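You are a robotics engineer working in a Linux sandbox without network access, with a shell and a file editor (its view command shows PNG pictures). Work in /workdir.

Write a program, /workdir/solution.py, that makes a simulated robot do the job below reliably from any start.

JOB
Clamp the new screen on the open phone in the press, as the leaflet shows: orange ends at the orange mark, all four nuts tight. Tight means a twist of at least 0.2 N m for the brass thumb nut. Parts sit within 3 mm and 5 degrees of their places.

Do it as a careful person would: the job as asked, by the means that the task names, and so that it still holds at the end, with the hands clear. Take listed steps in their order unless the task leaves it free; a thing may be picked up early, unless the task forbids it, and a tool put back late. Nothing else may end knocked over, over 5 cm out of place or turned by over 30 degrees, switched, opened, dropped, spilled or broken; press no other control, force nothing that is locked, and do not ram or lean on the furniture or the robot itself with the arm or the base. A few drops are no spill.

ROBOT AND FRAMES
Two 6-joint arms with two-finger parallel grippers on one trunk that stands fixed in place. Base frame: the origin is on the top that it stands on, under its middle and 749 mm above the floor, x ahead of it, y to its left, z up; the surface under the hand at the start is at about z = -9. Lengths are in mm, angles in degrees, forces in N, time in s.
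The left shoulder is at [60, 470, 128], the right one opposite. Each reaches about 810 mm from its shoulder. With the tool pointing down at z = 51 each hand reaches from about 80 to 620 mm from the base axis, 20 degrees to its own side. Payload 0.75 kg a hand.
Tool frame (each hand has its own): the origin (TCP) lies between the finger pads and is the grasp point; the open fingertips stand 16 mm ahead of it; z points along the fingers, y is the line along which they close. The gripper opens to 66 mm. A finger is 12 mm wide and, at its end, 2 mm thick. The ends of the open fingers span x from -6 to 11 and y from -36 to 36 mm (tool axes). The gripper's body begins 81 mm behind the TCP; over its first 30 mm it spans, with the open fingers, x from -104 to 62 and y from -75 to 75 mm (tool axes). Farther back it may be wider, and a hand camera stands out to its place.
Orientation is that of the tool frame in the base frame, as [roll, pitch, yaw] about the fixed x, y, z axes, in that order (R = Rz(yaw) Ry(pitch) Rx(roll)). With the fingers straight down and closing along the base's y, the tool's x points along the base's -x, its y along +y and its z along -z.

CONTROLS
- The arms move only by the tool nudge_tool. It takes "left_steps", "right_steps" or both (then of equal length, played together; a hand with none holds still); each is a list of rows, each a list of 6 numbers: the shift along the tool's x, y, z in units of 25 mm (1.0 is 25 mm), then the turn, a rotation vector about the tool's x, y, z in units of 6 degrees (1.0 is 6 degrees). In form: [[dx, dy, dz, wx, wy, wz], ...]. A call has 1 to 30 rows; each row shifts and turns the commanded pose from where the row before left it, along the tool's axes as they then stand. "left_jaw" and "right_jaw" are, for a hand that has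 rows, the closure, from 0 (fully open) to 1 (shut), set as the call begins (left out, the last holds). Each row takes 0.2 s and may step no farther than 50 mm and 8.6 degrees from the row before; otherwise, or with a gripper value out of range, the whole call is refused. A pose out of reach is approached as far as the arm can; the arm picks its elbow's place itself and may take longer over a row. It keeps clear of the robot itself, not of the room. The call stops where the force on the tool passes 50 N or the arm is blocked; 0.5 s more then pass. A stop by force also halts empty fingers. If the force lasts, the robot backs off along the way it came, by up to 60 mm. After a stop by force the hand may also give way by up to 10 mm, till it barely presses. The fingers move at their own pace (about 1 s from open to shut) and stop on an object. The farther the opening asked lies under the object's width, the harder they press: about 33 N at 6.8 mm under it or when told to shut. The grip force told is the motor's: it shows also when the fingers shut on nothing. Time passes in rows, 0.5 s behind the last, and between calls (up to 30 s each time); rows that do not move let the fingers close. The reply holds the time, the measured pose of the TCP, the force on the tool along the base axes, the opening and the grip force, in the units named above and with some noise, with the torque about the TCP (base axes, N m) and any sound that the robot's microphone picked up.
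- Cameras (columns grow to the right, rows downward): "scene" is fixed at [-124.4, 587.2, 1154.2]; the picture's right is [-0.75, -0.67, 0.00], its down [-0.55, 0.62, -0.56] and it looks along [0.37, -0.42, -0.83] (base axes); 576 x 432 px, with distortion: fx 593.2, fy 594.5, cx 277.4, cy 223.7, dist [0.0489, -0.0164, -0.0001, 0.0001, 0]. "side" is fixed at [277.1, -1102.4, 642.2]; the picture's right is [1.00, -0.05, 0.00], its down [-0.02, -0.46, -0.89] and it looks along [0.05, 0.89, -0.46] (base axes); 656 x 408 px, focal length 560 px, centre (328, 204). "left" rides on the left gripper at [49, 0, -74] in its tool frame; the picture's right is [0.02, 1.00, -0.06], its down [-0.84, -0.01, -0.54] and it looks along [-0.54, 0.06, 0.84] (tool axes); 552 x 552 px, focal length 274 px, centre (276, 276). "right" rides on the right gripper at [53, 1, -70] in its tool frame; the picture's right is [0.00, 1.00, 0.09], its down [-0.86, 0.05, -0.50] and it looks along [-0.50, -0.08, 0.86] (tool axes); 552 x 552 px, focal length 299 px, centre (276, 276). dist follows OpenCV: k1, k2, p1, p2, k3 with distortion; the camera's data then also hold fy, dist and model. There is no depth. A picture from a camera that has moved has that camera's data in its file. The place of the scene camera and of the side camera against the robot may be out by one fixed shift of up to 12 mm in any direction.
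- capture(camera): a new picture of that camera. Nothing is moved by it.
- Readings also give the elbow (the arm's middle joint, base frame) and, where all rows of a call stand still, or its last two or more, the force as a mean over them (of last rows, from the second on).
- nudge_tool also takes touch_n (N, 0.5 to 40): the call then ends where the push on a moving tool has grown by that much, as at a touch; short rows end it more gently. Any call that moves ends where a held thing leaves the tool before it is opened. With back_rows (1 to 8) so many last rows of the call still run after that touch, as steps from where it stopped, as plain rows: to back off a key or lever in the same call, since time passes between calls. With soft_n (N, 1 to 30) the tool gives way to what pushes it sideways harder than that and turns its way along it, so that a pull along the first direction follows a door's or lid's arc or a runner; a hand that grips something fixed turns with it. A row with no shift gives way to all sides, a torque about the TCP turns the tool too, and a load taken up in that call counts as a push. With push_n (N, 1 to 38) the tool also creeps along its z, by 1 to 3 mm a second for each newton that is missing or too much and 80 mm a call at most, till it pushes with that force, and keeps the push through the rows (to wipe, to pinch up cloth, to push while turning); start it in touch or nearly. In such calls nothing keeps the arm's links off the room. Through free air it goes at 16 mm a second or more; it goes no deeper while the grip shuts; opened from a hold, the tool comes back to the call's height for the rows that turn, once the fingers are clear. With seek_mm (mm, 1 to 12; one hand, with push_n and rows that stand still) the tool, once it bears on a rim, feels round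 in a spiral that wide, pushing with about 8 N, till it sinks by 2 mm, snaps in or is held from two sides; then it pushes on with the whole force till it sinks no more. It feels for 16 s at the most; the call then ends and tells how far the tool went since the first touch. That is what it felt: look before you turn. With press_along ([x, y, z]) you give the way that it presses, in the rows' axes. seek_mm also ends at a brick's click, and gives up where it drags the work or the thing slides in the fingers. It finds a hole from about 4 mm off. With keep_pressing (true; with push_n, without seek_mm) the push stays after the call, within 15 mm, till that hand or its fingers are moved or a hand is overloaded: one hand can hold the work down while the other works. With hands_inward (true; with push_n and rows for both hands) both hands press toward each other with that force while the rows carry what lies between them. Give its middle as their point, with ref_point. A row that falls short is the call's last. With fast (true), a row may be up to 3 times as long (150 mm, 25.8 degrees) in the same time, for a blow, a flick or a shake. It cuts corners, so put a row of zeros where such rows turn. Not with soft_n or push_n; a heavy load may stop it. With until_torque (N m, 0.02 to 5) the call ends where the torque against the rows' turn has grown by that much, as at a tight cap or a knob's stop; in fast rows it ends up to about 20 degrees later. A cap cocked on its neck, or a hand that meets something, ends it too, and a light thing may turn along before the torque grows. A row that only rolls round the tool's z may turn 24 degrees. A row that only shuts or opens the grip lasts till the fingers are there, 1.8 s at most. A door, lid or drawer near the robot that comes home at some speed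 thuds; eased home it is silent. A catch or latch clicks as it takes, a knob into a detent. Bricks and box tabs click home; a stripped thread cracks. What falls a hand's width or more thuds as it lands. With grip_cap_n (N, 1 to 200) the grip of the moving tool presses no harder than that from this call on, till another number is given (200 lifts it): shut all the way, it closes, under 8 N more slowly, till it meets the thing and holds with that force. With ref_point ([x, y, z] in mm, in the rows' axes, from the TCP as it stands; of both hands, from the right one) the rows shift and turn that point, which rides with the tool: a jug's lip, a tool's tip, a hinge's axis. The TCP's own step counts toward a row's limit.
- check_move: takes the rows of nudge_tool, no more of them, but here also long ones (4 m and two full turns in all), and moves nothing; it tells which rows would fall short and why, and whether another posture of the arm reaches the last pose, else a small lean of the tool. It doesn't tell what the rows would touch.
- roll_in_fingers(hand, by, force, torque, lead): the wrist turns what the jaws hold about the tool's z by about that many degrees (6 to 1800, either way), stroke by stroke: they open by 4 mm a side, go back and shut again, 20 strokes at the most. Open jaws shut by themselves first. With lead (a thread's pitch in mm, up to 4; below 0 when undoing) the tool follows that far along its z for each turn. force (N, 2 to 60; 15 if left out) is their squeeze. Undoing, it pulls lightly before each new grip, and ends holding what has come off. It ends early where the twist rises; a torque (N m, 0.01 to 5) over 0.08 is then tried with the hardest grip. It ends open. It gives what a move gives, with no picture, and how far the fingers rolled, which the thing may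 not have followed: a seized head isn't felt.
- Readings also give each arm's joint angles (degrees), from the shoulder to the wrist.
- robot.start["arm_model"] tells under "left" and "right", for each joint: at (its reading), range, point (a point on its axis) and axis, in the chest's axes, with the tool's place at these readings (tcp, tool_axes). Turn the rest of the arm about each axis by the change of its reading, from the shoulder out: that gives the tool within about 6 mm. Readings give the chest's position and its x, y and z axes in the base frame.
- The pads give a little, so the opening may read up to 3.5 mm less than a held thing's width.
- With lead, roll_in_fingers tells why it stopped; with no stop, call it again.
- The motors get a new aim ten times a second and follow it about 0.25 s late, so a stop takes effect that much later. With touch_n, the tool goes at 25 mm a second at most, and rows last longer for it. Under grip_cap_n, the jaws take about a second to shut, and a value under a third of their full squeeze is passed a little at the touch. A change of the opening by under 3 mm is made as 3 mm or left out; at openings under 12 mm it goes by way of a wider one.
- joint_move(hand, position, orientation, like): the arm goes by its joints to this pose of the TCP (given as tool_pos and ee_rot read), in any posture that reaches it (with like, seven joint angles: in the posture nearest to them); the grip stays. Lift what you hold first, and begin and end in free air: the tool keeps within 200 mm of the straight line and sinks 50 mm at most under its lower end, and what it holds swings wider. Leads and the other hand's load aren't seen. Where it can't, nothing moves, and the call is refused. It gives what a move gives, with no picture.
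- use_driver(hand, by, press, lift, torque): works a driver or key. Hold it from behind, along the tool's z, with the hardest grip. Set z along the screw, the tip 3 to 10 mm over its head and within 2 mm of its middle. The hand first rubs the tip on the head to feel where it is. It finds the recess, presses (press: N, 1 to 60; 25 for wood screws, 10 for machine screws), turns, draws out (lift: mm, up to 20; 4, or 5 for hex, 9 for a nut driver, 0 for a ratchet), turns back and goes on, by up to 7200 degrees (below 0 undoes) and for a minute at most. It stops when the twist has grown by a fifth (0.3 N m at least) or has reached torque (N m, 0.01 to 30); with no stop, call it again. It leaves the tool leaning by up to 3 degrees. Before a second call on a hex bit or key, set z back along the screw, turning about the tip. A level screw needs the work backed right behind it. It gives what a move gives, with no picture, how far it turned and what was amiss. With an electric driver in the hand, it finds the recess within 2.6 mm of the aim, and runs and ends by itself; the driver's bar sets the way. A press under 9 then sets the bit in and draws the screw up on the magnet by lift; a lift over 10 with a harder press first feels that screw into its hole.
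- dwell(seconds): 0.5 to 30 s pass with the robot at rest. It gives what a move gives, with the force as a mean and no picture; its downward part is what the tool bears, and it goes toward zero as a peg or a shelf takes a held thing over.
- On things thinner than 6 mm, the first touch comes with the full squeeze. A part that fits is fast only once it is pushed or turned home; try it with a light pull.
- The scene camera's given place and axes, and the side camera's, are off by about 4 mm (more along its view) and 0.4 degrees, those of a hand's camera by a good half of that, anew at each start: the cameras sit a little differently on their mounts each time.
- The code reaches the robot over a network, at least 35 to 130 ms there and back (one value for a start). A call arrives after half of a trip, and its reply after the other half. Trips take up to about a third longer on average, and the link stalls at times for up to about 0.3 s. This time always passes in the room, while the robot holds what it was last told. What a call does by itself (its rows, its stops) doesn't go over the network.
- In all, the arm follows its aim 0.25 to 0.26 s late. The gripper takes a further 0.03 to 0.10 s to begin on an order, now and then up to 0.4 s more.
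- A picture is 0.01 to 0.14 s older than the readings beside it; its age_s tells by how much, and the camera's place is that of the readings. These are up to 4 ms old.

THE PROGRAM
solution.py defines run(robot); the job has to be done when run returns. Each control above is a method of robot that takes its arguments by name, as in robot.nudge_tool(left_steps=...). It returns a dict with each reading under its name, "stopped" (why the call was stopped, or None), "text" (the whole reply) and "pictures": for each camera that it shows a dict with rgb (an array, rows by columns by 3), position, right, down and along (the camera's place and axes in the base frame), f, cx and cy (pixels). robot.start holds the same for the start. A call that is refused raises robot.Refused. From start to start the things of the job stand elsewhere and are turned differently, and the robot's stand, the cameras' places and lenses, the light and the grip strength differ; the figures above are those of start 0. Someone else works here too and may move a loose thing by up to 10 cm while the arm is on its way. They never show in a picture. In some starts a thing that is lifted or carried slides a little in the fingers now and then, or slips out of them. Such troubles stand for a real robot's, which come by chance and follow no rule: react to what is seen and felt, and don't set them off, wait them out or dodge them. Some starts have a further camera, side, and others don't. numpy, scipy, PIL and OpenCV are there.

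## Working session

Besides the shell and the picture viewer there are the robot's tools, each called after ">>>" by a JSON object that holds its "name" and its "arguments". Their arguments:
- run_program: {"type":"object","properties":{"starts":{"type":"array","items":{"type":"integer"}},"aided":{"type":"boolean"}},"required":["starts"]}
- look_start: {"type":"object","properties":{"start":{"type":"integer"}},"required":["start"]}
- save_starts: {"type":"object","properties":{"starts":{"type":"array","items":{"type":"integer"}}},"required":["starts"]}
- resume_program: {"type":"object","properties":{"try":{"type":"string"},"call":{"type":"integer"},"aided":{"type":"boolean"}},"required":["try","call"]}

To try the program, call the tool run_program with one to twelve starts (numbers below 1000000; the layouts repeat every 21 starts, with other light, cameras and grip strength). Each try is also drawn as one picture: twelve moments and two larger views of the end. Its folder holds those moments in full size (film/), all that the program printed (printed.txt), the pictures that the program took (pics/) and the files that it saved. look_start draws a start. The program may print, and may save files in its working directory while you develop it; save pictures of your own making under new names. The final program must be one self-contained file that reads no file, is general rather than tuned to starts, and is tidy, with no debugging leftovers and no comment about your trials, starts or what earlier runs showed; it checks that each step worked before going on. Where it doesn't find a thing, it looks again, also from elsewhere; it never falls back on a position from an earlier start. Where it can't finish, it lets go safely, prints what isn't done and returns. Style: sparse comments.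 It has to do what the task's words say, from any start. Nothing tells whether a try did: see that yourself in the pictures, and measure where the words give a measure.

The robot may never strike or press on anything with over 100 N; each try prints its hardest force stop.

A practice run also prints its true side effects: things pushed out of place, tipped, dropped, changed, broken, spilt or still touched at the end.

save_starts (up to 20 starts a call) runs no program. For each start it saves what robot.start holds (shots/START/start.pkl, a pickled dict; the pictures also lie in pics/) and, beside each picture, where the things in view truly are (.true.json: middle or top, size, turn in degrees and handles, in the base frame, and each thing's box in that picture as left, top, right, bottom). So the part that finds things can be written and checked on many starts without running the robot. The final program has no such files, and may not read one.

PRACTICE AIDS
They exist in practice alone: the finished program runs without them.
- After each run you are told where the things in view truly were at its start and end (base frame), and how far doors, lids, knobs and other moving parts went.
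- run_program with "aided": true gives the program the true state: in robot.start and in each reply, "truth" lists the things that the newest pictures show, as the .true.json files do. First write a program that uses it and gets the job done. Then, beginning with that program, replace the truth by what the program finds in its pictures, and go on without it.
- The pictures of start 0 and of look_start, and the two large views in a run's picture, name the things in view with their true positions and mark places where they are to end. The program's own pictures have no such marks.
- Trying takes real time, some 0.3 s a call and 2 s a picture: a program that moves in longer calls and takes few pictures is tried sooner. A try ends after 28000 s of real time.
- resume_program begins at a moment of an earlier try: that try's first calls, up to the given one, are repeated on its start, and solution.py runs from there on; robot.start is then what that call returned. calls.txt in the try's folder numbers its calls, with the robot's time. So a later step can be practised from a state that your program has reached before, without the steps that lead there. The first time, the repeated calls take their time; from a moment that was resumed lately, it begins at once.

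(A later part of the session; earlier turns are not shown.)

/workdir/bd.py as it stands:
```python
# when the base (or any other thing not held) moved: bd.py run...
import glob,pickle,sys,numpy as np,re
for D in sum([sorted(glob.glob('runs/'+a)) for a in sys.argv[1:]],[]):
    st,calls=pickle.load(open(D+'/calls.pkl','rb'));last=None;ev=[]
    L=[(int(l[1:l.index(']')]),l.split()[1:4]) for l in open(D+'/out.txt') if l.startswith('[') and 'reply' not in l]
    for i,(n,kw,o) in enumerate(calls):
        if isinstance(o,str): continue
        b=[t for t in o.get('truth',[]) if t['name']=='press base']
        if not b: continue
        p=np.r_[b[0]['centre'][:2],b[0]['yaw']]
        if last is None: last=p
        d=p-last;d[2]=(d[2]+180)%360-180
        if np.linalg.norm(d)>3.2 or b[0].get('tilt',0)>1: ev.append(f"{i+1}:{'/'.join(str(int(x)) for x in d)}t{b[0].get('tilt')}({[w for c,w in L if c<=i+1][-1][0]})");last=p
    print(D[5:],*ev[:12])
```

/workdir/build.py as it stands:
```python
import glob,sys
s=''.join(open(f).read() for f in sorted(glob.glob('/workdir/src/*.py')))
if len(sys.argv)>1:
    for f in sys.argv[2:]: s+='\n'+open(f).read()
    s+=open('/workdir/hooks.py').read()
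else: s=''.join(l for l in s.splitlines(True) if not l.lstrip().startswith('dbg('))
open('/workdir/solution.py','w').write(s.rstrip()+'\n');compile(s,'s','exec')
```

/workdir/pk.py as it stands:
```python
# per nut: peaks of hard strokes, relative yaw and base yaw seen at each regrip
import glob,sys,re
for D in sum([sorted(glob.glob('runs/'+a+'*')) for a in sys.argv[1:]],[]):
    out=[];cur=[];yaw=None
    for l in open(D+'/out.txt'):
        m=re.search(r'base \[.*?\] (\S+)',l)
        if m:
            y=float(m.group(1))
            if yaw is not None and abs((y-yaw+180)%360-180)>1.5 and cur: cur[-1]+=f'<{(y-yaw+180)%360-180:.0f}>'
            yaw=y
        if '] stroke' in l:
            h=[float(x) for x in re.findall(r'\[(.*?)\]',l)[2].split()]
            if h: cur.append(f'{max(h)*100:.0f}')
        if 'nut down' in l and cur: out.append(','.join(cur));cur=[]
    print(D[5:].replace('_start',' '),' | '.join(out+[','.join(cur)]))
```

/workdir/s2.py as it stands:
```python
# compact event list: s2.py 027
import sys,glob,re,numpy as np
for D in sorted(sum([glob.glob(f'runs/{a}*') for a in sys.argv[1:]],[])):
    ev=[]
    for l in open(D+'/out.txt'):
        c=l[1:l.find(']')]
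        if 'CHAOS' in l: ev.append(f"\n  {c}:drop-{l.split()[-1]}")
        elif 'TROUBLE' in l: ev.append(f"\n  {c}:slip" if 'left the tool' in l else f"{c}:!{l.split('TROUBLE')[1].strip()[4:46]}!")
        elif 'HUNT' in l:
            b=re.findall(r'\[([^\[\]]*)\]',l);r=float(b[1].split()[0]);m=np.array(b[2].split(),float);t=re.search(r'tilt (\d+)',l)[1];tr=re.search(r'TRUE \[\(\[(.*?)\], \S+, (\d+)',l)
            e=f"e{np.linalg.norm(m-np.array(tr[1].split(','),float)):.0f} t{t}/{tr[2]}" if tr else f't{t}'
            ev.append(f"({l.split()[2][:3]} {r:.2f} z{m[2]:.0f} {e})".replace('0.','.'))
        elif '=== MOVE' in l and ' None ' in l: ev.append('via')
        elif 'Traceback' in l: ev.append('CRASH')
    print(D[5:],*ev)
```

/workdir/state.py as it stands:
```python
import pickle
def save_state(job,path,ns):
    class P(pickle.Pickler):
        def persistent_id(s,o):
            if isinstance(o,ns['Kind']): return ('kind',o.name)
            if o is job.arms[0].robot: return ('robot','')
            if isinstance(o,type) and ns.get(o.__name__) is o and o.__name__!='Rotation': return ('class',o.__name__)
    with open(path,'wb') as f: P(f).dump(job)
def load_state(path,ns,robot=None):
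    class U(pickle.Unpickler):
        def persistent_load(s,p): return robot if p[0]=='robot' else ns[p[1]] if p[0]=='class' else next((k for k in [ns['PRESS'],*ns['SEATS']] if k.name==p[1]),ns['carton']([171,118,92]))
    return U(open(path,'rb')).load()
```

```bash
cd /workdir && ls && python3 pk.py 034 | cut -c1-200 | head -60
```

```text
ba.py
bd.py
build.py
by.py
c1.py
c2.pkl
c2.py
c3.py
c4.py
c5.pkl
c5.py
c6.py
c7.py
c8.py
carton.pkl
chaos.py
chaos2.py
cl.py
cl2.py
d1.pkl
d1.py
d2.py
d3.py
d4.pkl
d4.py
dev.py
e1.py
e2.py
e3.py
e4.py
e9.py
ed.py
fl.sh
h1.py
hooks.py
k1.py
k2.py
kin.py
lay.py
layouts.pkl
lg.sh
lint.py
m1.pkl
m1.py
m2.pkl
m2.py
m3.pkl
m3.py
m4.py
m5.py
m6.py
m7.py
mont.py
mv.py
n1.pkl
n1.py
n2.py
n3.py
n4.py
n5.py
n6.py
n7.py
nh.pkl
nh.py
nv.py
p1.py
p2.py
pics
pk.py
pv.py
q1.py
r1.py
rp.py
rp1.log
runs
s1.py
s2.py
shots
show_truth.py
sm.py
solution.py
src
src_v1
src_v2
src_v3
start0
state.py
t1.py
t2.pkl
t2.py
t3.py
t4.py
t5.pkl
t5.py
t6.py
t7.py
t8.py
t9.py
ty.py
v
x1.py
x2.py
x3.py
x4.py
x5.py
x6.py
xlib.py
034 1 21,23,26,25,27,27 | 25,24,26,24,20,28 | 25,25,21,22,25,29 | 24,21,30,28,27
034 214 30,26,21,25,26,28 | 29<-2>,27,27,30,29 | 30,27,26,23,28 | 28,30,28,25,25
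034 216 34,33 | 41,33 | 37,30,28,32 | 29,23,31,32
034 221 38,39 | 44,42 | 41,37 | 36,37
034 222 1,39,27,26,25,27 | 27,32,26,25,30 | 6,36,32 | 37,26,31
034 223 37,31,29 | 42,37 | 36,21,31 | 35,27,28,31
034 224 32,26,32 | 41,32,36 | 29,30,28,35 | 36,28,32
034 225 39,48 | 38,42 | 45,57 | 57,54
034 234 24,28,26,31,29 | 35,25,27,26,29 | 28,27,27,25,25,26 | 28,26,25,27,28
034 291 38,44 | 51,48 | 54,48 | 38,43
```

```bash
cd /workdir && python3 s2.py 034 | cut -c1-220 | head -60; python3 bd.py '034*' | cut -c1-200 | head -30; wc -l src/*
```

```text
034_start1 via via
034_start214 89:!bed is not where it was! (bed .87 z2 e3 t0/0) 
  233:slip (pho .77 z16 e6 t11/12) 1051:!nut does not go onto its stud! 1132:!nut does not go onto its stud! 1214:!nut does not go onto its stud! 1301:!nut is not where it was! (nut .74 z6 e3 t1/0) (nut .71 z6 e3 t3/0)
034_start216 via via 765:!nut has been moved! via 
  998:slip (nut .79 z-0 e4 t0/0)
034_start221 via via
034_start222 245:!nest is not where it was! (nes .59 z8 e4 t1/0) (nes .66 z7 e5 t0/0)
034_start223 
  248:slip (scr .76 z-0 e4 t2/0) via
034_start224 via
034_start225 89:!bed is not where it was! (bed .88 z-0 e2 t1/0) (bed .84 z-1 e2 t1/0) 236:!fingers do not get round the phone!
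034_start234
034_start291 via 
  374:slip (bar .80 z4 e2 t178/0) via via via
034_start1
034_start214 509:2/-3/-1t0(regrip) 556:2/-2/-2t0(regrip) 710:3/-2/-2t0(regrip) 868:2/-2/-2t0(regrip) 910:0/-3/2t0(regrip) 1354:3/-2/-1t0(lined) 1374:1/-3/1t0(regrip) 1431:1/-4/0t0(regrip)
034_start216 494:3/-2/-2t0(regrip) 684:1/-4/0t0(regrip) 877:3/1/2t0(regrip)
034_start221
034_start222
034_start223
034_start224
034_start225
034_start234
034_start291 482:-11/-15/0t0(pulled) 483:-3/-5/0t0(pulled) 484:-4/-5/0t0(pulled) 974:3/1/1t0(regrip)
    80 src/a_geom.py
   103 src/b_shape.py
   156 src/b_tparts.py
    47 src/c_kin.py
   143 src/d_view.py
   238 src/e_arm.py
    64 src/f_world.py
   283 src/g_find.py
   196 src/h_plan.py
   736 src/i_job.py
  2046 total
```

```bash
cd /workdir && python3 build.py && python3 lint.py | head -20; wc solution.py; sed -n 1,520p solution.py
```

```text
unused local pts in distance
unused local profile in nest_shape
unused local scale in fit_shape
unused local others in fit_shape
unused local sight in find_mount
unused local height in shows_boss
unused local turn in propose
unused local sigma in examine
unused local views in lies_of_nut
unused local others in lies_of_nut
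unused local lies in lies_of_nut
unused local table in find_carton
unused local part in crowding
unused local kind in of_kind
unused local T in in_the_way
unused local skip in in_the_way
unused local taken in locate
unused local depth in firm_stroke
unused local now in lay_by
unused ['run']
 2024 12645 98939 solution.py
"""Clamp a new screen on an open phone in the screen press."""
import collections
import contextlib
import functools
import itertools

import cv2
import numpy as np
from scipy.spatial import ConvexHull
from scipy.spatial.transform import Rotation

X, Y, Z = np.eye(3)
DEG = np.pi / 180
norm = np.linalg.norm


# ---------------------------------------------------------------- poses (mm, degrees)

def rot(vec):
    return cv2.Rodrigues(np.asarray(vec, float) * DEG)[0]


def rotvec(R):
    return Rotation.from_matrix(R[:3, :3]).as_rotvec(degrees=True)


def pose(p=(0, 0, 0), R=None, yaw=0.0):
    T = np.eye(4)
    T[:3, :3] = rot(Z * yaw) if R is None else R
    T[:3, 3] = p
    return T


def inv(T):
    return pose(-T[:3, :3].T @ T[:3, 3], T[:3, :3].T)


def apply(T, pts):
    """Points moved by a pose, or by each of a stack of poses."""
    return np.asarray(pts, float) @ T[..., :3, :3].swapaxes(-1, -2) + (T[:3, 3] if T.ndim == 2 else T[:, None, :3, 3])


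def twist(d):
    return pose(d[:3], rot(d[3:6]))


def untwist(T):
    return np.r_[T[:3, 3], rotvec(T)]


def raised(T, dz):
    return pose(Z * dz) @ T


def turned(T, angle):
    return pose(T[:3, 3], rot(Z * angle) @ T[:3, :3])


def yaw_of(T):
    return np.degrees(np.arctan2(T[1, 0] - T[0, 1], T[0, 0] + T[1, 1]))


def tilt_of(T):
    return np.degrees(np.arccos(np.clip(T[2, 2], -1, 1)))


def facing_up(v):
    """The least rotation that points v upward."""
    axis = np.cross(v, Z)
    return rot((unit(axis) if norm(axis) > 1e-6 else X) * np.degrees(np.arctan2(norm(axis), v[2])))


def wrap(angle, period=360.0):
    return (angle + period / 2) % period - period / 2


def unit(v):
    return v / np.maximum(norm(v, axis=-1, keepdims=True), 1e-9)


# ---------------------------------------------------------------- shapes of the parts

def outline(length, width, radius=0.0, at=(0, 0)):
    """Counter-clockwise corner points of a rounded rectangle."""
    pts = []
    for k, (sx, sy) in enumerate([(1, 1), (-1, 1), (-1, -1), (1, -1)]):
        for a in np.linspace(90 * k, 90 * k + 90, 4 if radius else 1) * DEG:
            pts.append([sx * (length / 2 - radius) + radius * np.cos(a),
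                        sy * (width / 2 - radius) + radius * np.sin(a)])
    return np.array(pts) + at


def circle(radius, at=(0, 0), n=16):
    a = np.arange(n) * 2 * np.pi / n
    return np.c_[np.cos(a), np.sin(a)] * radius / np.cos(np.pi / n) + at


def level(pts, z):
    return np.c_[pts, np.full(len(pts), float(z))]


class Shape:
    """Edge samples of a part, and convex solids that tell which of them are hidden.

    crease: how much an edge counts where both its faces are in view.
    """

    def __init__(self, spacing, crease=1.0):
        self.spacing, self.crease = spacing, crease
        self.rows = np.zeros((0, 13))
        self.rounds, self.solids, self.planes = [], [], []

    def line(self, a, b, n1, n2, weight=1.0):
        a, b = np.array(a, float), np.array(b, float)
        n = max(1, int(norm(b - a) / self.spacing + 0.37))
        pts = a + np.outer((np.arange(n) + 0.5) / n, b - a)
        rest = np.tile(np.r_[unit(b - a), n1, n2, weight], (n, 1))
        self.rows = np.vstack([self.rows, np.c_[pts, rest]])

    def loop(self, pts, z, face=Z, walled=False, weight=1.0):
        pts = level(pts, z)
        for a, b in zip(pts, np.roll(pts, -1, 0)):
            self.line(a, b, face, np.cross(unit(b - a), Z) if walled else face, weight)

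    def solid(self, pts):
        self.solids.append(np.array(pts, float))
        self.planes.append(np.unique(ConvexHull(pts).equations.round(4), axis=0))

    def prism(self, pts, z0, z1, top=1.0, foot=0.5, upright=0.0):
        self.solid(np.vstack([level(pts, z0), level(pts, z1)]))
        if top:
            self.loop(pts, z1, Z, True, top)
        if foot:
            self.loop(pts, z0, -Z, True, foot)
        if upright:
            normals = np.cross(unit(level(np.roll(pts, -1, 0) - pts, 0)), Z)
            for p, n1, n2 in zip(pts, normals, np.roll(normals, 1, 0)):
                self.line([*p, z0], [*p, z1], n1, n2, upright)

    def cylinder(self, at, radius, z0, z1, top=1.0, foot=0.5, side=1.0, n=16):
        self.prism(circle(radius, at, n), z0, z1, top, foot)
        count = max(1, int((z1 - z0) / 2.5 + 0.37))
        for z in z0 + (np.arange(count) + 0.5) / count * (z1 - z0):
            self.rounds.append([*at, z, radius, side])

    def samples(self, eye):
        """All edge points, their tangents and weights; those facing away weigh nothing."""
        pts, tangent, n1, n2, weight = np.split(self.rows, [3, 6, 9, 12], axis=1)
        sight = unit(eye - pts)
        first, second = (n1 * sight).sum(1) > 0.1, (n2 * sight).sum(1) > 0.1
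        weight = weight[:, 0] * np.where(first & second & ((n1 * n2).sum(1) < 0.5), self.crease, first | second)
        if self.rounds:
            axis, radius, side = np.split(np.array(self.rounds), [3, 4], axis=1)
            flat = (eye - axis) * [1, 1, 0]
            c = np.minimum(radius / (norm(flat, axis=1, keepdims=True) + 1e-6), 1)
            mid = axis + unit(flat) * radius * c
            off = np.cross(Z, unit(flat)) * radius * np.sqrt(1 - c * c)
            side = side[:, 0] * (c[:, 0] < 0.8) * np.minimum(1, 1.5 * norm(unit(eye - axis)[:, :2], axis=1))
            pts = np.vstack([pts, mid + off, mid - off])
            tangent = np.vstack([tangent, np.tile(Z, (2 * len(mid), 1))])
            weight = np.r_[weight, side, side]
        return pts, tangent, weight

    def side_of(self, pts):
        x, y = (pts[:, :2] / self.rows[:, :2].max(0)).T
        return 2 * (x > y) + (x > -y)

    def hides(self, eye, pts, grow=-0.25):
        hidden = np.zeros(len(pts), bool)
        for planes in self.planes:
            start = pts @ planes[:, :3].T + planes[:, 3] - grow
            slope = (eye - pts) @ planes[:, :3].T
            slope[np.abs(slope) < 1e-9] = 1e-9
            t = -start / slope
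            enter = np.where(slope < 0, t, 0).max(1).clip(0)
            leave = np.where(slope > 0, t, 1).min(1).clip(None, 1)
            hidden |= enter < leave
        return hidden

    def distance(self, pts):
        return np.min([(pts @ planes[:, :3].T + planes[:, 3]).max(1) for planes in self.planes])


DECK, POST_TOP, BAR_TOP, STUD_TOP = 12.0, 44.2, 53.7, 63.3
STUDS = [(38.25 * a, 47.3 * b) for a in (-1, 1) for b in (-1, 1)]


def press_shape():
    s = Shape(4)
    s.prism(outline(179.6, 123.8, 5), 0, DECK - 0.15, foot=0.2)
    s.loop(outline(8.2, 58.8, 1, (83.75, 0)), DECK)
    s.loop(outline(51.6, 8.8, 0, (0, -52.15)), DECK)
    for x, y in STUDS:
        a, b = np.sign([x, y])
        s.cylinder((x, y), 7, DECK, POST_TOP, top=0.6, foot=0.2, side=0.5)
        s.cylinder((x, y), 2.8, POST_TOP, STUD_TOP, top=0.3, foot=0, side=0.5, n=8)
        s.cylinder((55.35 * a, 17.1 * b), 2.1, DECK, 18.1, top=0.6, foot=0.3, side=0.6, n=8)
        s.prism(outline(9.6, 2, 0, (17.7 * a, 19.5 * b)), DECK, 13.1, top=0.3, foot=0.3)
        if b > 0:
            s.prism(outline(2, 41, 0, (23.55 * a, 0)), DECK, 13.1, top=0.3, foot=0.3)
    return s


def nest_shape():
    s = Shape(2.5)
    s.prism(outline(25, 70), 0, 7.7, top=0, foot=0.7, upright=1)
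    s.line([-12.5, -35, 7.7], [-12.5, 35, 7.7], Z, -X, 0.7)
    s.solid([[x, y, z] for y in (-35, 35) for x, z in [(12.5, 7.7), (12.5, 29), (5.1, 29), (3.1, 25.6), (3.1, 7.7)]])
    s.loop(outline(7.4, 70, 0, (8.8, 0)), 29, Z, True)
    for z in (7.7, 25.6):
        s.line([3.1, -29.7, z], [3.1, 29.7, z], -X, -X, 0.3)
    for a in (-1, 1):
        profile = [(35, 7.7), (35, 29), (31.7, 29), (29.7, 25.6), (29.7, 7.7)]
        s.solid([[x, a * y, z] for x in (-10.6, 3.1) for y, z in profile])
        s.loop(outline(13.7, 3.3, 0, (-3.75, 33.35 * a)), 29, Z, True)
        s.line([12.5, 35 * a, 7.7], [12.5, 35 * a, 29], X, a * Y)
        s.line([-10.6, 35 * a, 7.7], [-10.6, 35 * a, 29], -X, a * Y)
        s.line([-10.6, 29.7 * a, 7.7], [-10.6, 29.7 * a, 25.6], -X, -a * Y, 0.5)
        s.loop(circle(3.4, (-4.55, 17 * a), 12), 7.7, weight=0.7)
    return s


def slab_shape(length, width, height, radius, top=1.0, foot=0.5, prints=(), crease=1.0):
    s = Shape(2.5 if length > 60 else 1.5, crease)
    s.prism(outline(length, width, radius), 0, height, top, foot)
    for pts in prints:
        s.loop(pts, height)
    return s


def phone_shape():
    s = slab_shape(124, 58, 7, 8, top=0, foot=0.1, prints=[
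        outline(120.3, 54.3, 6.5), outline(12.3, 44.4, 2, (51.8, 0))])
    for pts in [[(-44, 25), (-44, 11.3), (39.8, 11.3), (39.8, 25)], [(44, 7.3), (22.3, 7.3), (22.3, -23.3), (44, -23.3)],
                [(-5.5, 13), (-5.5, 23)], [(13.3, 13), (13.3, 23)]]:
        for a, b in zip(pts, pts[1:]):
            s.line([*a, 7], [*b, 7], Z, Z)
    return s


def screen_shape():
    return slab_shape(123.3, 57.5, 2.5, 7, prints=[outline(12, 44.5, 2, (54, 0)), outline(31.4, 13.2, 0, (-34.25, -14.15))])


def bar_shape():
    s = Shape(2)
    s.prism(outline(17.8, 115.9), 0, 8.8, foot=0.7, upright=1)
    for y in (-47.25, 47.25):
        s.loop(circle(3.65, (0, y)), 8.8)
    return s


def nut_shape():
    s = Shape(2, crease=0.2)
    s.cylinder((0, 0), 13.25, 4.9, 13.0, top=0, foot=0.8, n=32)
    s.loop(circle(13.2, n=40), 13.5, Z, True)
    s.loop(circle(3.3), 13.9)
    s.cylinder((0, 0), 6.6, 0, 4.9, top=0, foot=1.5, side=0.5)
    s.loop(circle(3.7), 0, -Z, weight=1.5)
    return s


def finger_shape(opening):
    s = Shape(2)
    for a in (-1, 1):
        def at(*pts):
            return (np.array(pts) + [0.75, opening / 2, 0]) * [1, a, 1]
        far, near, outer = at([-1.3, 0, 14.5], [8.65, 0, 14.5], [8.65, 1.35, 14.5])
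        ends = at([-14.3, 2.1, -40], [19.9, 0, -30], [19.9, 13.95, -30])
        for p, q, weight in [(far, near, 3), (near, outer, 2), (far, ends[0], 1), (near, ends[1], 0.3), (outer, ends[2], 1)]:
            s.line(p, q, -Z, -Z, weight)
        s.solids.append(at([-2, 0, 15], [9, 0, 15], [9, 1.6, 15], [-20, 1, -60], [28, 0, -60], [28, 23, -60]))
        s.solids.append(at(*itertools.product((-24, 20), (-6, 25), (-58, -80))))
    return s


class Kind:
    """A sort of part.

    period: the turn that leaves it looking the same; face: the height of its plainest outline;
    paint: patches on that face (colour, length, width, x, y); grips: hand's yaw -> width held;
    tips: where the fingertips go; guide: how deep its seat is; drop: how far above it is let go;
    lift: how high it is laid out; holds: (closing axis, point) by which it is stood up again.
    """

    def __init__(self, name, shape, size, period, paint, grips=None, tips=(0, 0, 1.8), guide=0.0, drop=0.0,
                 lift=0.0, face=None, squeeze=20, holds=()):
        self.name, self.shape, self.size, self.period = name, shape, np.array(size, float), period
        self.paint, self.face, self.grips, self.tips = paint, face or size[2], grips, np.array(tips, float)
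        self.guide, self.drop, self.lift, self.squeeze, self.holds = guide, drop, lift, squeeze, holds
        self.faces = {"nut": [Z, -Z, X], "nest": [Z, -Z, X, -X, Y, -Y], "bar": [Z, X, -X]}.get(name, [Z])

    def corners(self, scale):
        return np.vstack(self.shape.solids) * scale

    def middle(self, T, scale):
        return apply(T, Z * self.size[2] * scale / 2)


def carton(size):
    rims = [("navy", size[0] - 12, 4, 0, side * (size[1] / 2 - 7)) for side in (-1, 1)]
    return Kind("carton", slab_shape(*size, 1), size, 180, rims)


CARTON_SIZES = [(147, 94, 72), (147, 72, 94), (94, 72, 147)]
RIBS, FULL_GRIP = 11.0, 200
PRESS = Kind("press base", press_shape(), (180, 124, STUD_TOP), 360,
             [("grey", 150, 110, 0, 0), ("orange", 4, 50, 83.75, 0)], face=DECK)
BED = Kind("bed", slab_shape(43.8, 35.9, 7.8, 3, foot=0.8, crease=0.35), (44, 36, 8), 180, [("red", 36, 28, 0, 0)],
           {0: 36, 180: 36, 90: 44, 270: 44}, (0, 0, 2.2), guide=1.2)
NEST = Kind("nest", nest_shape(), (25, 70, 29), 360, [("blue", 14, 60, 3, 0)],
            {90: 9.4, 270: 9.4}, (7.8, 0, 12), guide=6, face=12, holds=[(X, (0, 0, 4)), (Z, (7, 0, 14.5))])
PHONE = Kind("phone", phone_shape(), (124, 58, 7), 360,
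             [("black", 70, 30, -16, -8), ("orange", 7, 36, 51.8, 0), ("board", 30, 8, -25, 18)],
             {0: 58, 180: 58}, (0, 0, -1), guide=20.5, lift=RIBS)
SCREEN = Kind("screen", screen_shape(), (124, 58, 2.5), 360,
              [("black", 56, 48, 14, 0), ("orange", 7, 36, 54, 0), ("grey", 26, 9, -34.25, -14.15)],
              {0: 58, 180: 58}, (0, 0, -1.8), guide=13.5, drop=1, lift=RIBS)
PAD = Kind("pad", slab_shape(122.9, 56.8, 7.8, 6.7), (123, 57, 8), 180, [("green", 110, 48, 0, 0)],
           {0: 57, 180: 57}, guide=11, drop=2, squeeze=8)
PLATE = Kind("plate", slab_shape(123, 57.4, 5.9, 6.8, foot=0.2), (123, 57.4, 6), 180, [("plain", 108, 44, 0, 0)],
             {0: 57.4, 180: 57.4}, (0, 0, 0), guide=3, lift=RIBS)
BAR = Kind("bar", bar_shape(), (18, 116, 9), 180, [("black", 11, 108, 0, 0)], {90: 18, 270: 18}, guide=18.5,
           holds=[(Z, (0, 0, 4.5))])
NUT = Kind("nut", nut_shape(), (27, 27, 14), 30, [("brass", 17, 17, 0, 0)], {yaw: 27 for yaw in range(0, 360, 30)},
           squeeze=FULL_GRIP, holds=[(rot(Z * yaw) @ Y, (0, 0, 9)) for yaw in range(0, 180, 30)])

SEATS = {  # in the leaflet's order; +x is the orange end of the base, the phone and the screen
    BED: [pose([0, 0, 12.7])],
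    NEST: [pose([59.9, 0, 12.7]), pose([-59.9, 0, 12.7], yaw=180)],
    PHONE: [pose([0, 0, 21])],
    SCREEN: [pose([0, 0, 28.1])],
    PAD: [pose([0, 0, 30.7])],
    PLATE: [pose([0, 0, 38])],
    BAR: [pose([x, 0, 44.9]) for x in (-38.25, 38.25)],
    NUT: [pose([x, y, STUD_TOP]) for x, y in STUDS],
}


# ---------------------------------------------------------------- arm kinematics

UPPER_ARM, FOREARM, HAND = np.array([59.55, 0.0, 300.0]), 300.05, 199.7
LOW = np.array([-170, -100, 24, -170, -100, -171.0])
HIGH = np.array([170, 68, 176, 170, 123, 171.0])
TOOL_AXES = np.array([[0, 0, 1], [0, 1, 0], [-1, 0, 0.0]])
POINT_DOWN = np.diag([-1.0, 1, -1])
PADS = pose([2, 0, 10.5])  # where the fingertips hold a part, in the tool frame


def tool_down(p, yaw, pitch=0.0):
    """Fingers down, the camera looking toward yaw; pitch leans the fingers that way too."""
    return pose(p, rot(Z * yaw) @ rot(-Y * pitch) @ POINT_DOWN)


class Chain:
    def __init__(self, shoulder, sign):
        self.shoulder, self.sign = np.array(shoulder, float), sign

    def frames(self, q):
        """The tool pose, and a point and the direction of each joint's axis."""
        s, R, p = self.sign, np.eye(3), self.shoulder
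        points, axes = [], []
        links = [0 * X, UPPER_ARM, FOREARM * X, 0 * X, 0 * X, HAND * X]
        for axis, angle, link in zip([s * Z, Y, Y, s * X, Y, s * X], q - 90 * np.eye(6)[2], links):
            points.append(p)
            axes.append(R @ axis)
            R = R @ rot(axis * angle)
            p = p + R @ link
        return pose(p, R @ TOOL_AXES), np.array(points), np.array(axes)

    def forward(self, q):
        return self.frames(q)[0]

    def inverse(self, T):
        w = T[:3, 3] - HAND * T[:3, 2] - self.shoulder
        upper, bend = norm(UPPER_ARM), np.arctan2(UPPER_ARM[0], UPPER_ARM[2])
        c = (w @ w - upper ** 2 - FOREARM ** 2) / (2 * upper * FOREARM)
        elbow = np.arccos(np.clip(c, -1, 1))
        waist = np.arctan2(w[1], w[0])
        lean = np.arctan2(norm(w[:2]), w[2]) - np.arctan2(FOREARM * np.sin(elbow), upper + FOREARM * np.cos(elbow))
        M = (rot(Z * waist / DEG) @ rot(Y * ((lean + elbow) / DEG - 90))).T @ T[:3, :3] @ TOOL_AXES.T
        wrist = np.arctan2(M[1, 0], -M[2, 0]), np.arccos(np.clip(M[0, 0], -1, 1)), np.arctan2(M[0, 1], M[0, 2])
        s = self.sign
        return np.degrees([s * waist, lean - bend, elbow + bend, s * wrist[0], wrist[1], s * wrist[2]])


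# ---------------------------------------------------------------- fitting shapes to pictures

def sample(image, uv):
    uv = np.ascontiguousarray(uv, np.float32)
    return cv2.remap(image, uv, None, cv2.INTER_LINEAR, borderMode=cv2.BORDER_CONSTANT)


class Fit:
    """A pose, the share of its edges that were found, that share on its worst side, and how many were in view."""

    def __init__(self, T, score=0.0, worst=0.0, count=0, info=None):
        self.T, self.score, self.worst, self.count, self.rating = T, score, worst, count, 0.0
        self.info = np.zeros((6, 6)) if info is None else info


class View:
    """One picture. T is the camera's pose; `free` masks out what the hand covers."""

    def __init__(self, picture):
        self.rgb = np.ascontiguousarray(picture["rgb"], np.uint8)
        self.f = np.array([picture["f"], picture.get("fy", picture["f"])], float)
        self.c = np.array([picture["cx"], picture["cy"]], float) - 0.5
        self.k = np.array(picture.get("dist", [0, 0]), float)[:2]
        u, _, vt = np.linalg.svd(np.array([picture[k] for k in ("right", "down", "along")]).T)
        self.T = pose(picture["position"], u @ vt)
        self.free = np.zeros(self.rgb.shape[:2], np.float32)
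        self.free[3:-3, 3:-3] = 1
        self.masks = {}
        self.smooth = cv2.GaussianBlur(self.rgb, (0, 0), 0.8)
        soft = cv2.GaussianBlur(np.log(self.rgb.astype(np.float32) + 30), (0, 0), 0.8)
        self.gx, self.gy = (cv2.Scharr(soft, -1, k, 1 - k, scale=500).astype(np.int16) for k in (1, 0))
        self.grain = max(288.0, 3.5 * float(np.median(norm(self.gx[::4, ::4], axis=2))))

    def pixels(self, cam_pts):
        xy = cam_pts[..., :2] / np.maximum(cam_pts[..., 2:], 1.0)
        r2 = np.minimum((xy * xy).sum(-1, keepdims=True), 1.5)
        return xy * (1 + self.k[0] * r2 + self.k[1] * r2 * r2) * self.f + self.c

    def project(self, pts):
        return self.pixels(apply(inv(self.T), pts))

    def sees(self, pts):
        return sample(self.free, self.project(pts)[None])[0] > 0.9

    def cover(self, shape, T):
        for solid in shape.solids:
            hull = cv2.convexHull(self.project(apply(T, solid)).clip(-9000, 9000).astype(np.int32))
            cv2.fillConvexPoly(self.free, hull, 0)
            cv2.polylines(self.free, [hull], True, 0, 7)

    def strength(self, uv, normal):
        """Edge strength across the normal, and its worth between 0 and 1."""
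        gx, gy = (sample(g, uv).astype(np.float32) for g in (self.gx, self.gy))
        nx, ny = normal[..., :1], normal[..., 1:]
        across = ((gx * nx + gy * ny) ** 2).sum(-1)
        along = ((gx * ny - gy * nx) ** 2).sum(-1)
        return np.sqrt(across), across / (across + 4 * along + self.grain ** 2) * sample(self.free, uv)

    def edges(self, shape, T, scale, others=()):
        """Visible edge points (part frame, scaled), their pixels, normals and weights."""
        eye = apply(inv(T), self.T[:3, 3]) / scale
        pts, tangent, weight = shape.samples(eye)
        keep = (weight > 0) & self.sees(apply(T, pts * scale))
        keep[keep] = ~shape.hides(eye, pts[keep])
        for other, at in others:
            local = apply(inv(at) @ T, pts[keep] * scale) / scale
            keep[keep] = ~other.hides(apply(inv(at), self.T[:3, 3]) / scale, local)
        pts, tangent, weight = pts[keep] * scale, tangent[keep], weight[keep]
        M = inv(self.T) @ T
        uv = self.pixels(apply(M, pts))
        along = unit(self.pixels(apply(M, pts + 0.1 * tangent)) - uv)
        return pts, uv, along[:, ::-1] * [1, -1], weight

    def peaks(self, uv, normal, reach):
        steps = np.arange(-reach - 1, reach + 1.1, 1.0)
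        size, worth = self.strength(uv[:, None] + normal[:, None] * steps[:, None], normal[:, None])
        a, b, c = size[:, :-2], size[:, 1:-1], size[:, 2:]
        top = (b >= a) & (b > c)
        offset = steps[1:-1] + np.where(top, 0.5 * (a - c) / np.minimum(a - 2 * b + c, -1e-9), 0)
        rival = cv2.dilate(b, np.ones((1, 9), np.uint8)) + 1e-9
        return offset, worth[:, 1:-1] * top * np.sqrt(b / rival)

    def search(self, shape, T, scale, shift, turns=(0,), step=1.5, others=(), count=3):
        """Slide the shape level and turn it; the poses whose edges match best."""
        grid = np.arange(-shift, shift + 0.01, step)
        grid = level(np.stack(np.meshgrid(grid, grid), -1).reshape(-1, 2), 0)
        found = []
        for turn in turns:
            at = turned(T, turn)
            pts, _, normal, weight = self.edges(shape, at, scale, others)
            if len(pts) < 8:
                continue
            some = np.linspace(0, len(pts) - 1, min(len(pts), 120)).astype(int)
            uv = self.project(apply(at, pts[some]) + grid[:, None])
            worth = self.strength(uv, normal[None, some].astype(np.float32))[1]
            score = worth @ weight[some] / weight[some].sum()
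            found += [(score[i], pose(grid[i]) @ at) for i in np.argsort(-score)[:4 * count]]
        best = []
        for _, at in sorted(found, key=lambda item: -item[0]):
            if all(norm(untwist(inv(other) @ at) * [1, 1, 1, 0, 0, 0.3]) > 2 * step for other in best):
                best.append(at)
            if len(best) == count:
                break
        return best


def fit_shape(views, shape, T, scale, sigma, blur=4.0, others=(), prior=None, pivot=None):
    """Pull the shape onto the pictures' edges.

    sigma is how far the pose may be from `prior`, along and about the axes of `pivot`.
    """
    prior = T if prior is None else prior
    pivot = pose(prior[:3, 3]) if pivot is None else pivot
    into, stiff = inv(pivot) @ prior, np.diag(np.array(sigma, float) ** -2)
    d, finest = untwist(inv(pivot) @ T @ inv(into)), 0.9 if len(views) == 1 else 1.3
    while True:
        seen = [(view, *view.edges(shape, pivot @ twist(d) @ into, scale, others)) for view in views]
        seen = [(*item, *item[0].peaks(*item[2:4], np.ceil(2.5 * blur))) for item in seen if len(item[1]) >= 8]
        if not seen:
            return Fit(T)
        for _ in range(4):
            D, info, pull, sides = twist(d), np.zeros((6, 6)), np.zeros(6), np.zeros((2, 4))
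            for view, pts, uv, normal, weight, offset, worth in seen:
                cam, lever = inv(view.T) @ pivot, apply(into, pts) @ D[:3, :3].T
                q = apply(cam, lever + D[:3, 3])
                gap = offset - ((view.pixels(q) - uv) * normal).sum(1)[:, None]
                like = worth * np.exp(-0.5 * (gap / blur) ** 2)
                total = like.sum(1) + 1e-9
                g = normal * view.f / q[:, 2:]
                g = np.c_[g, -(g * q[:, :2]).sum(1) / q[:, 2]] @ cam[:3, :3]
                J = np.c_[g, np.cross(lever, g) * DEG]
                w = weight * total / (total + 0.25) / (2.0 * blur) ** 2
                info += J.T @ (J * w[:, None])
                pull += J.T @ (w * (like * gap).sum(1) / total)
```

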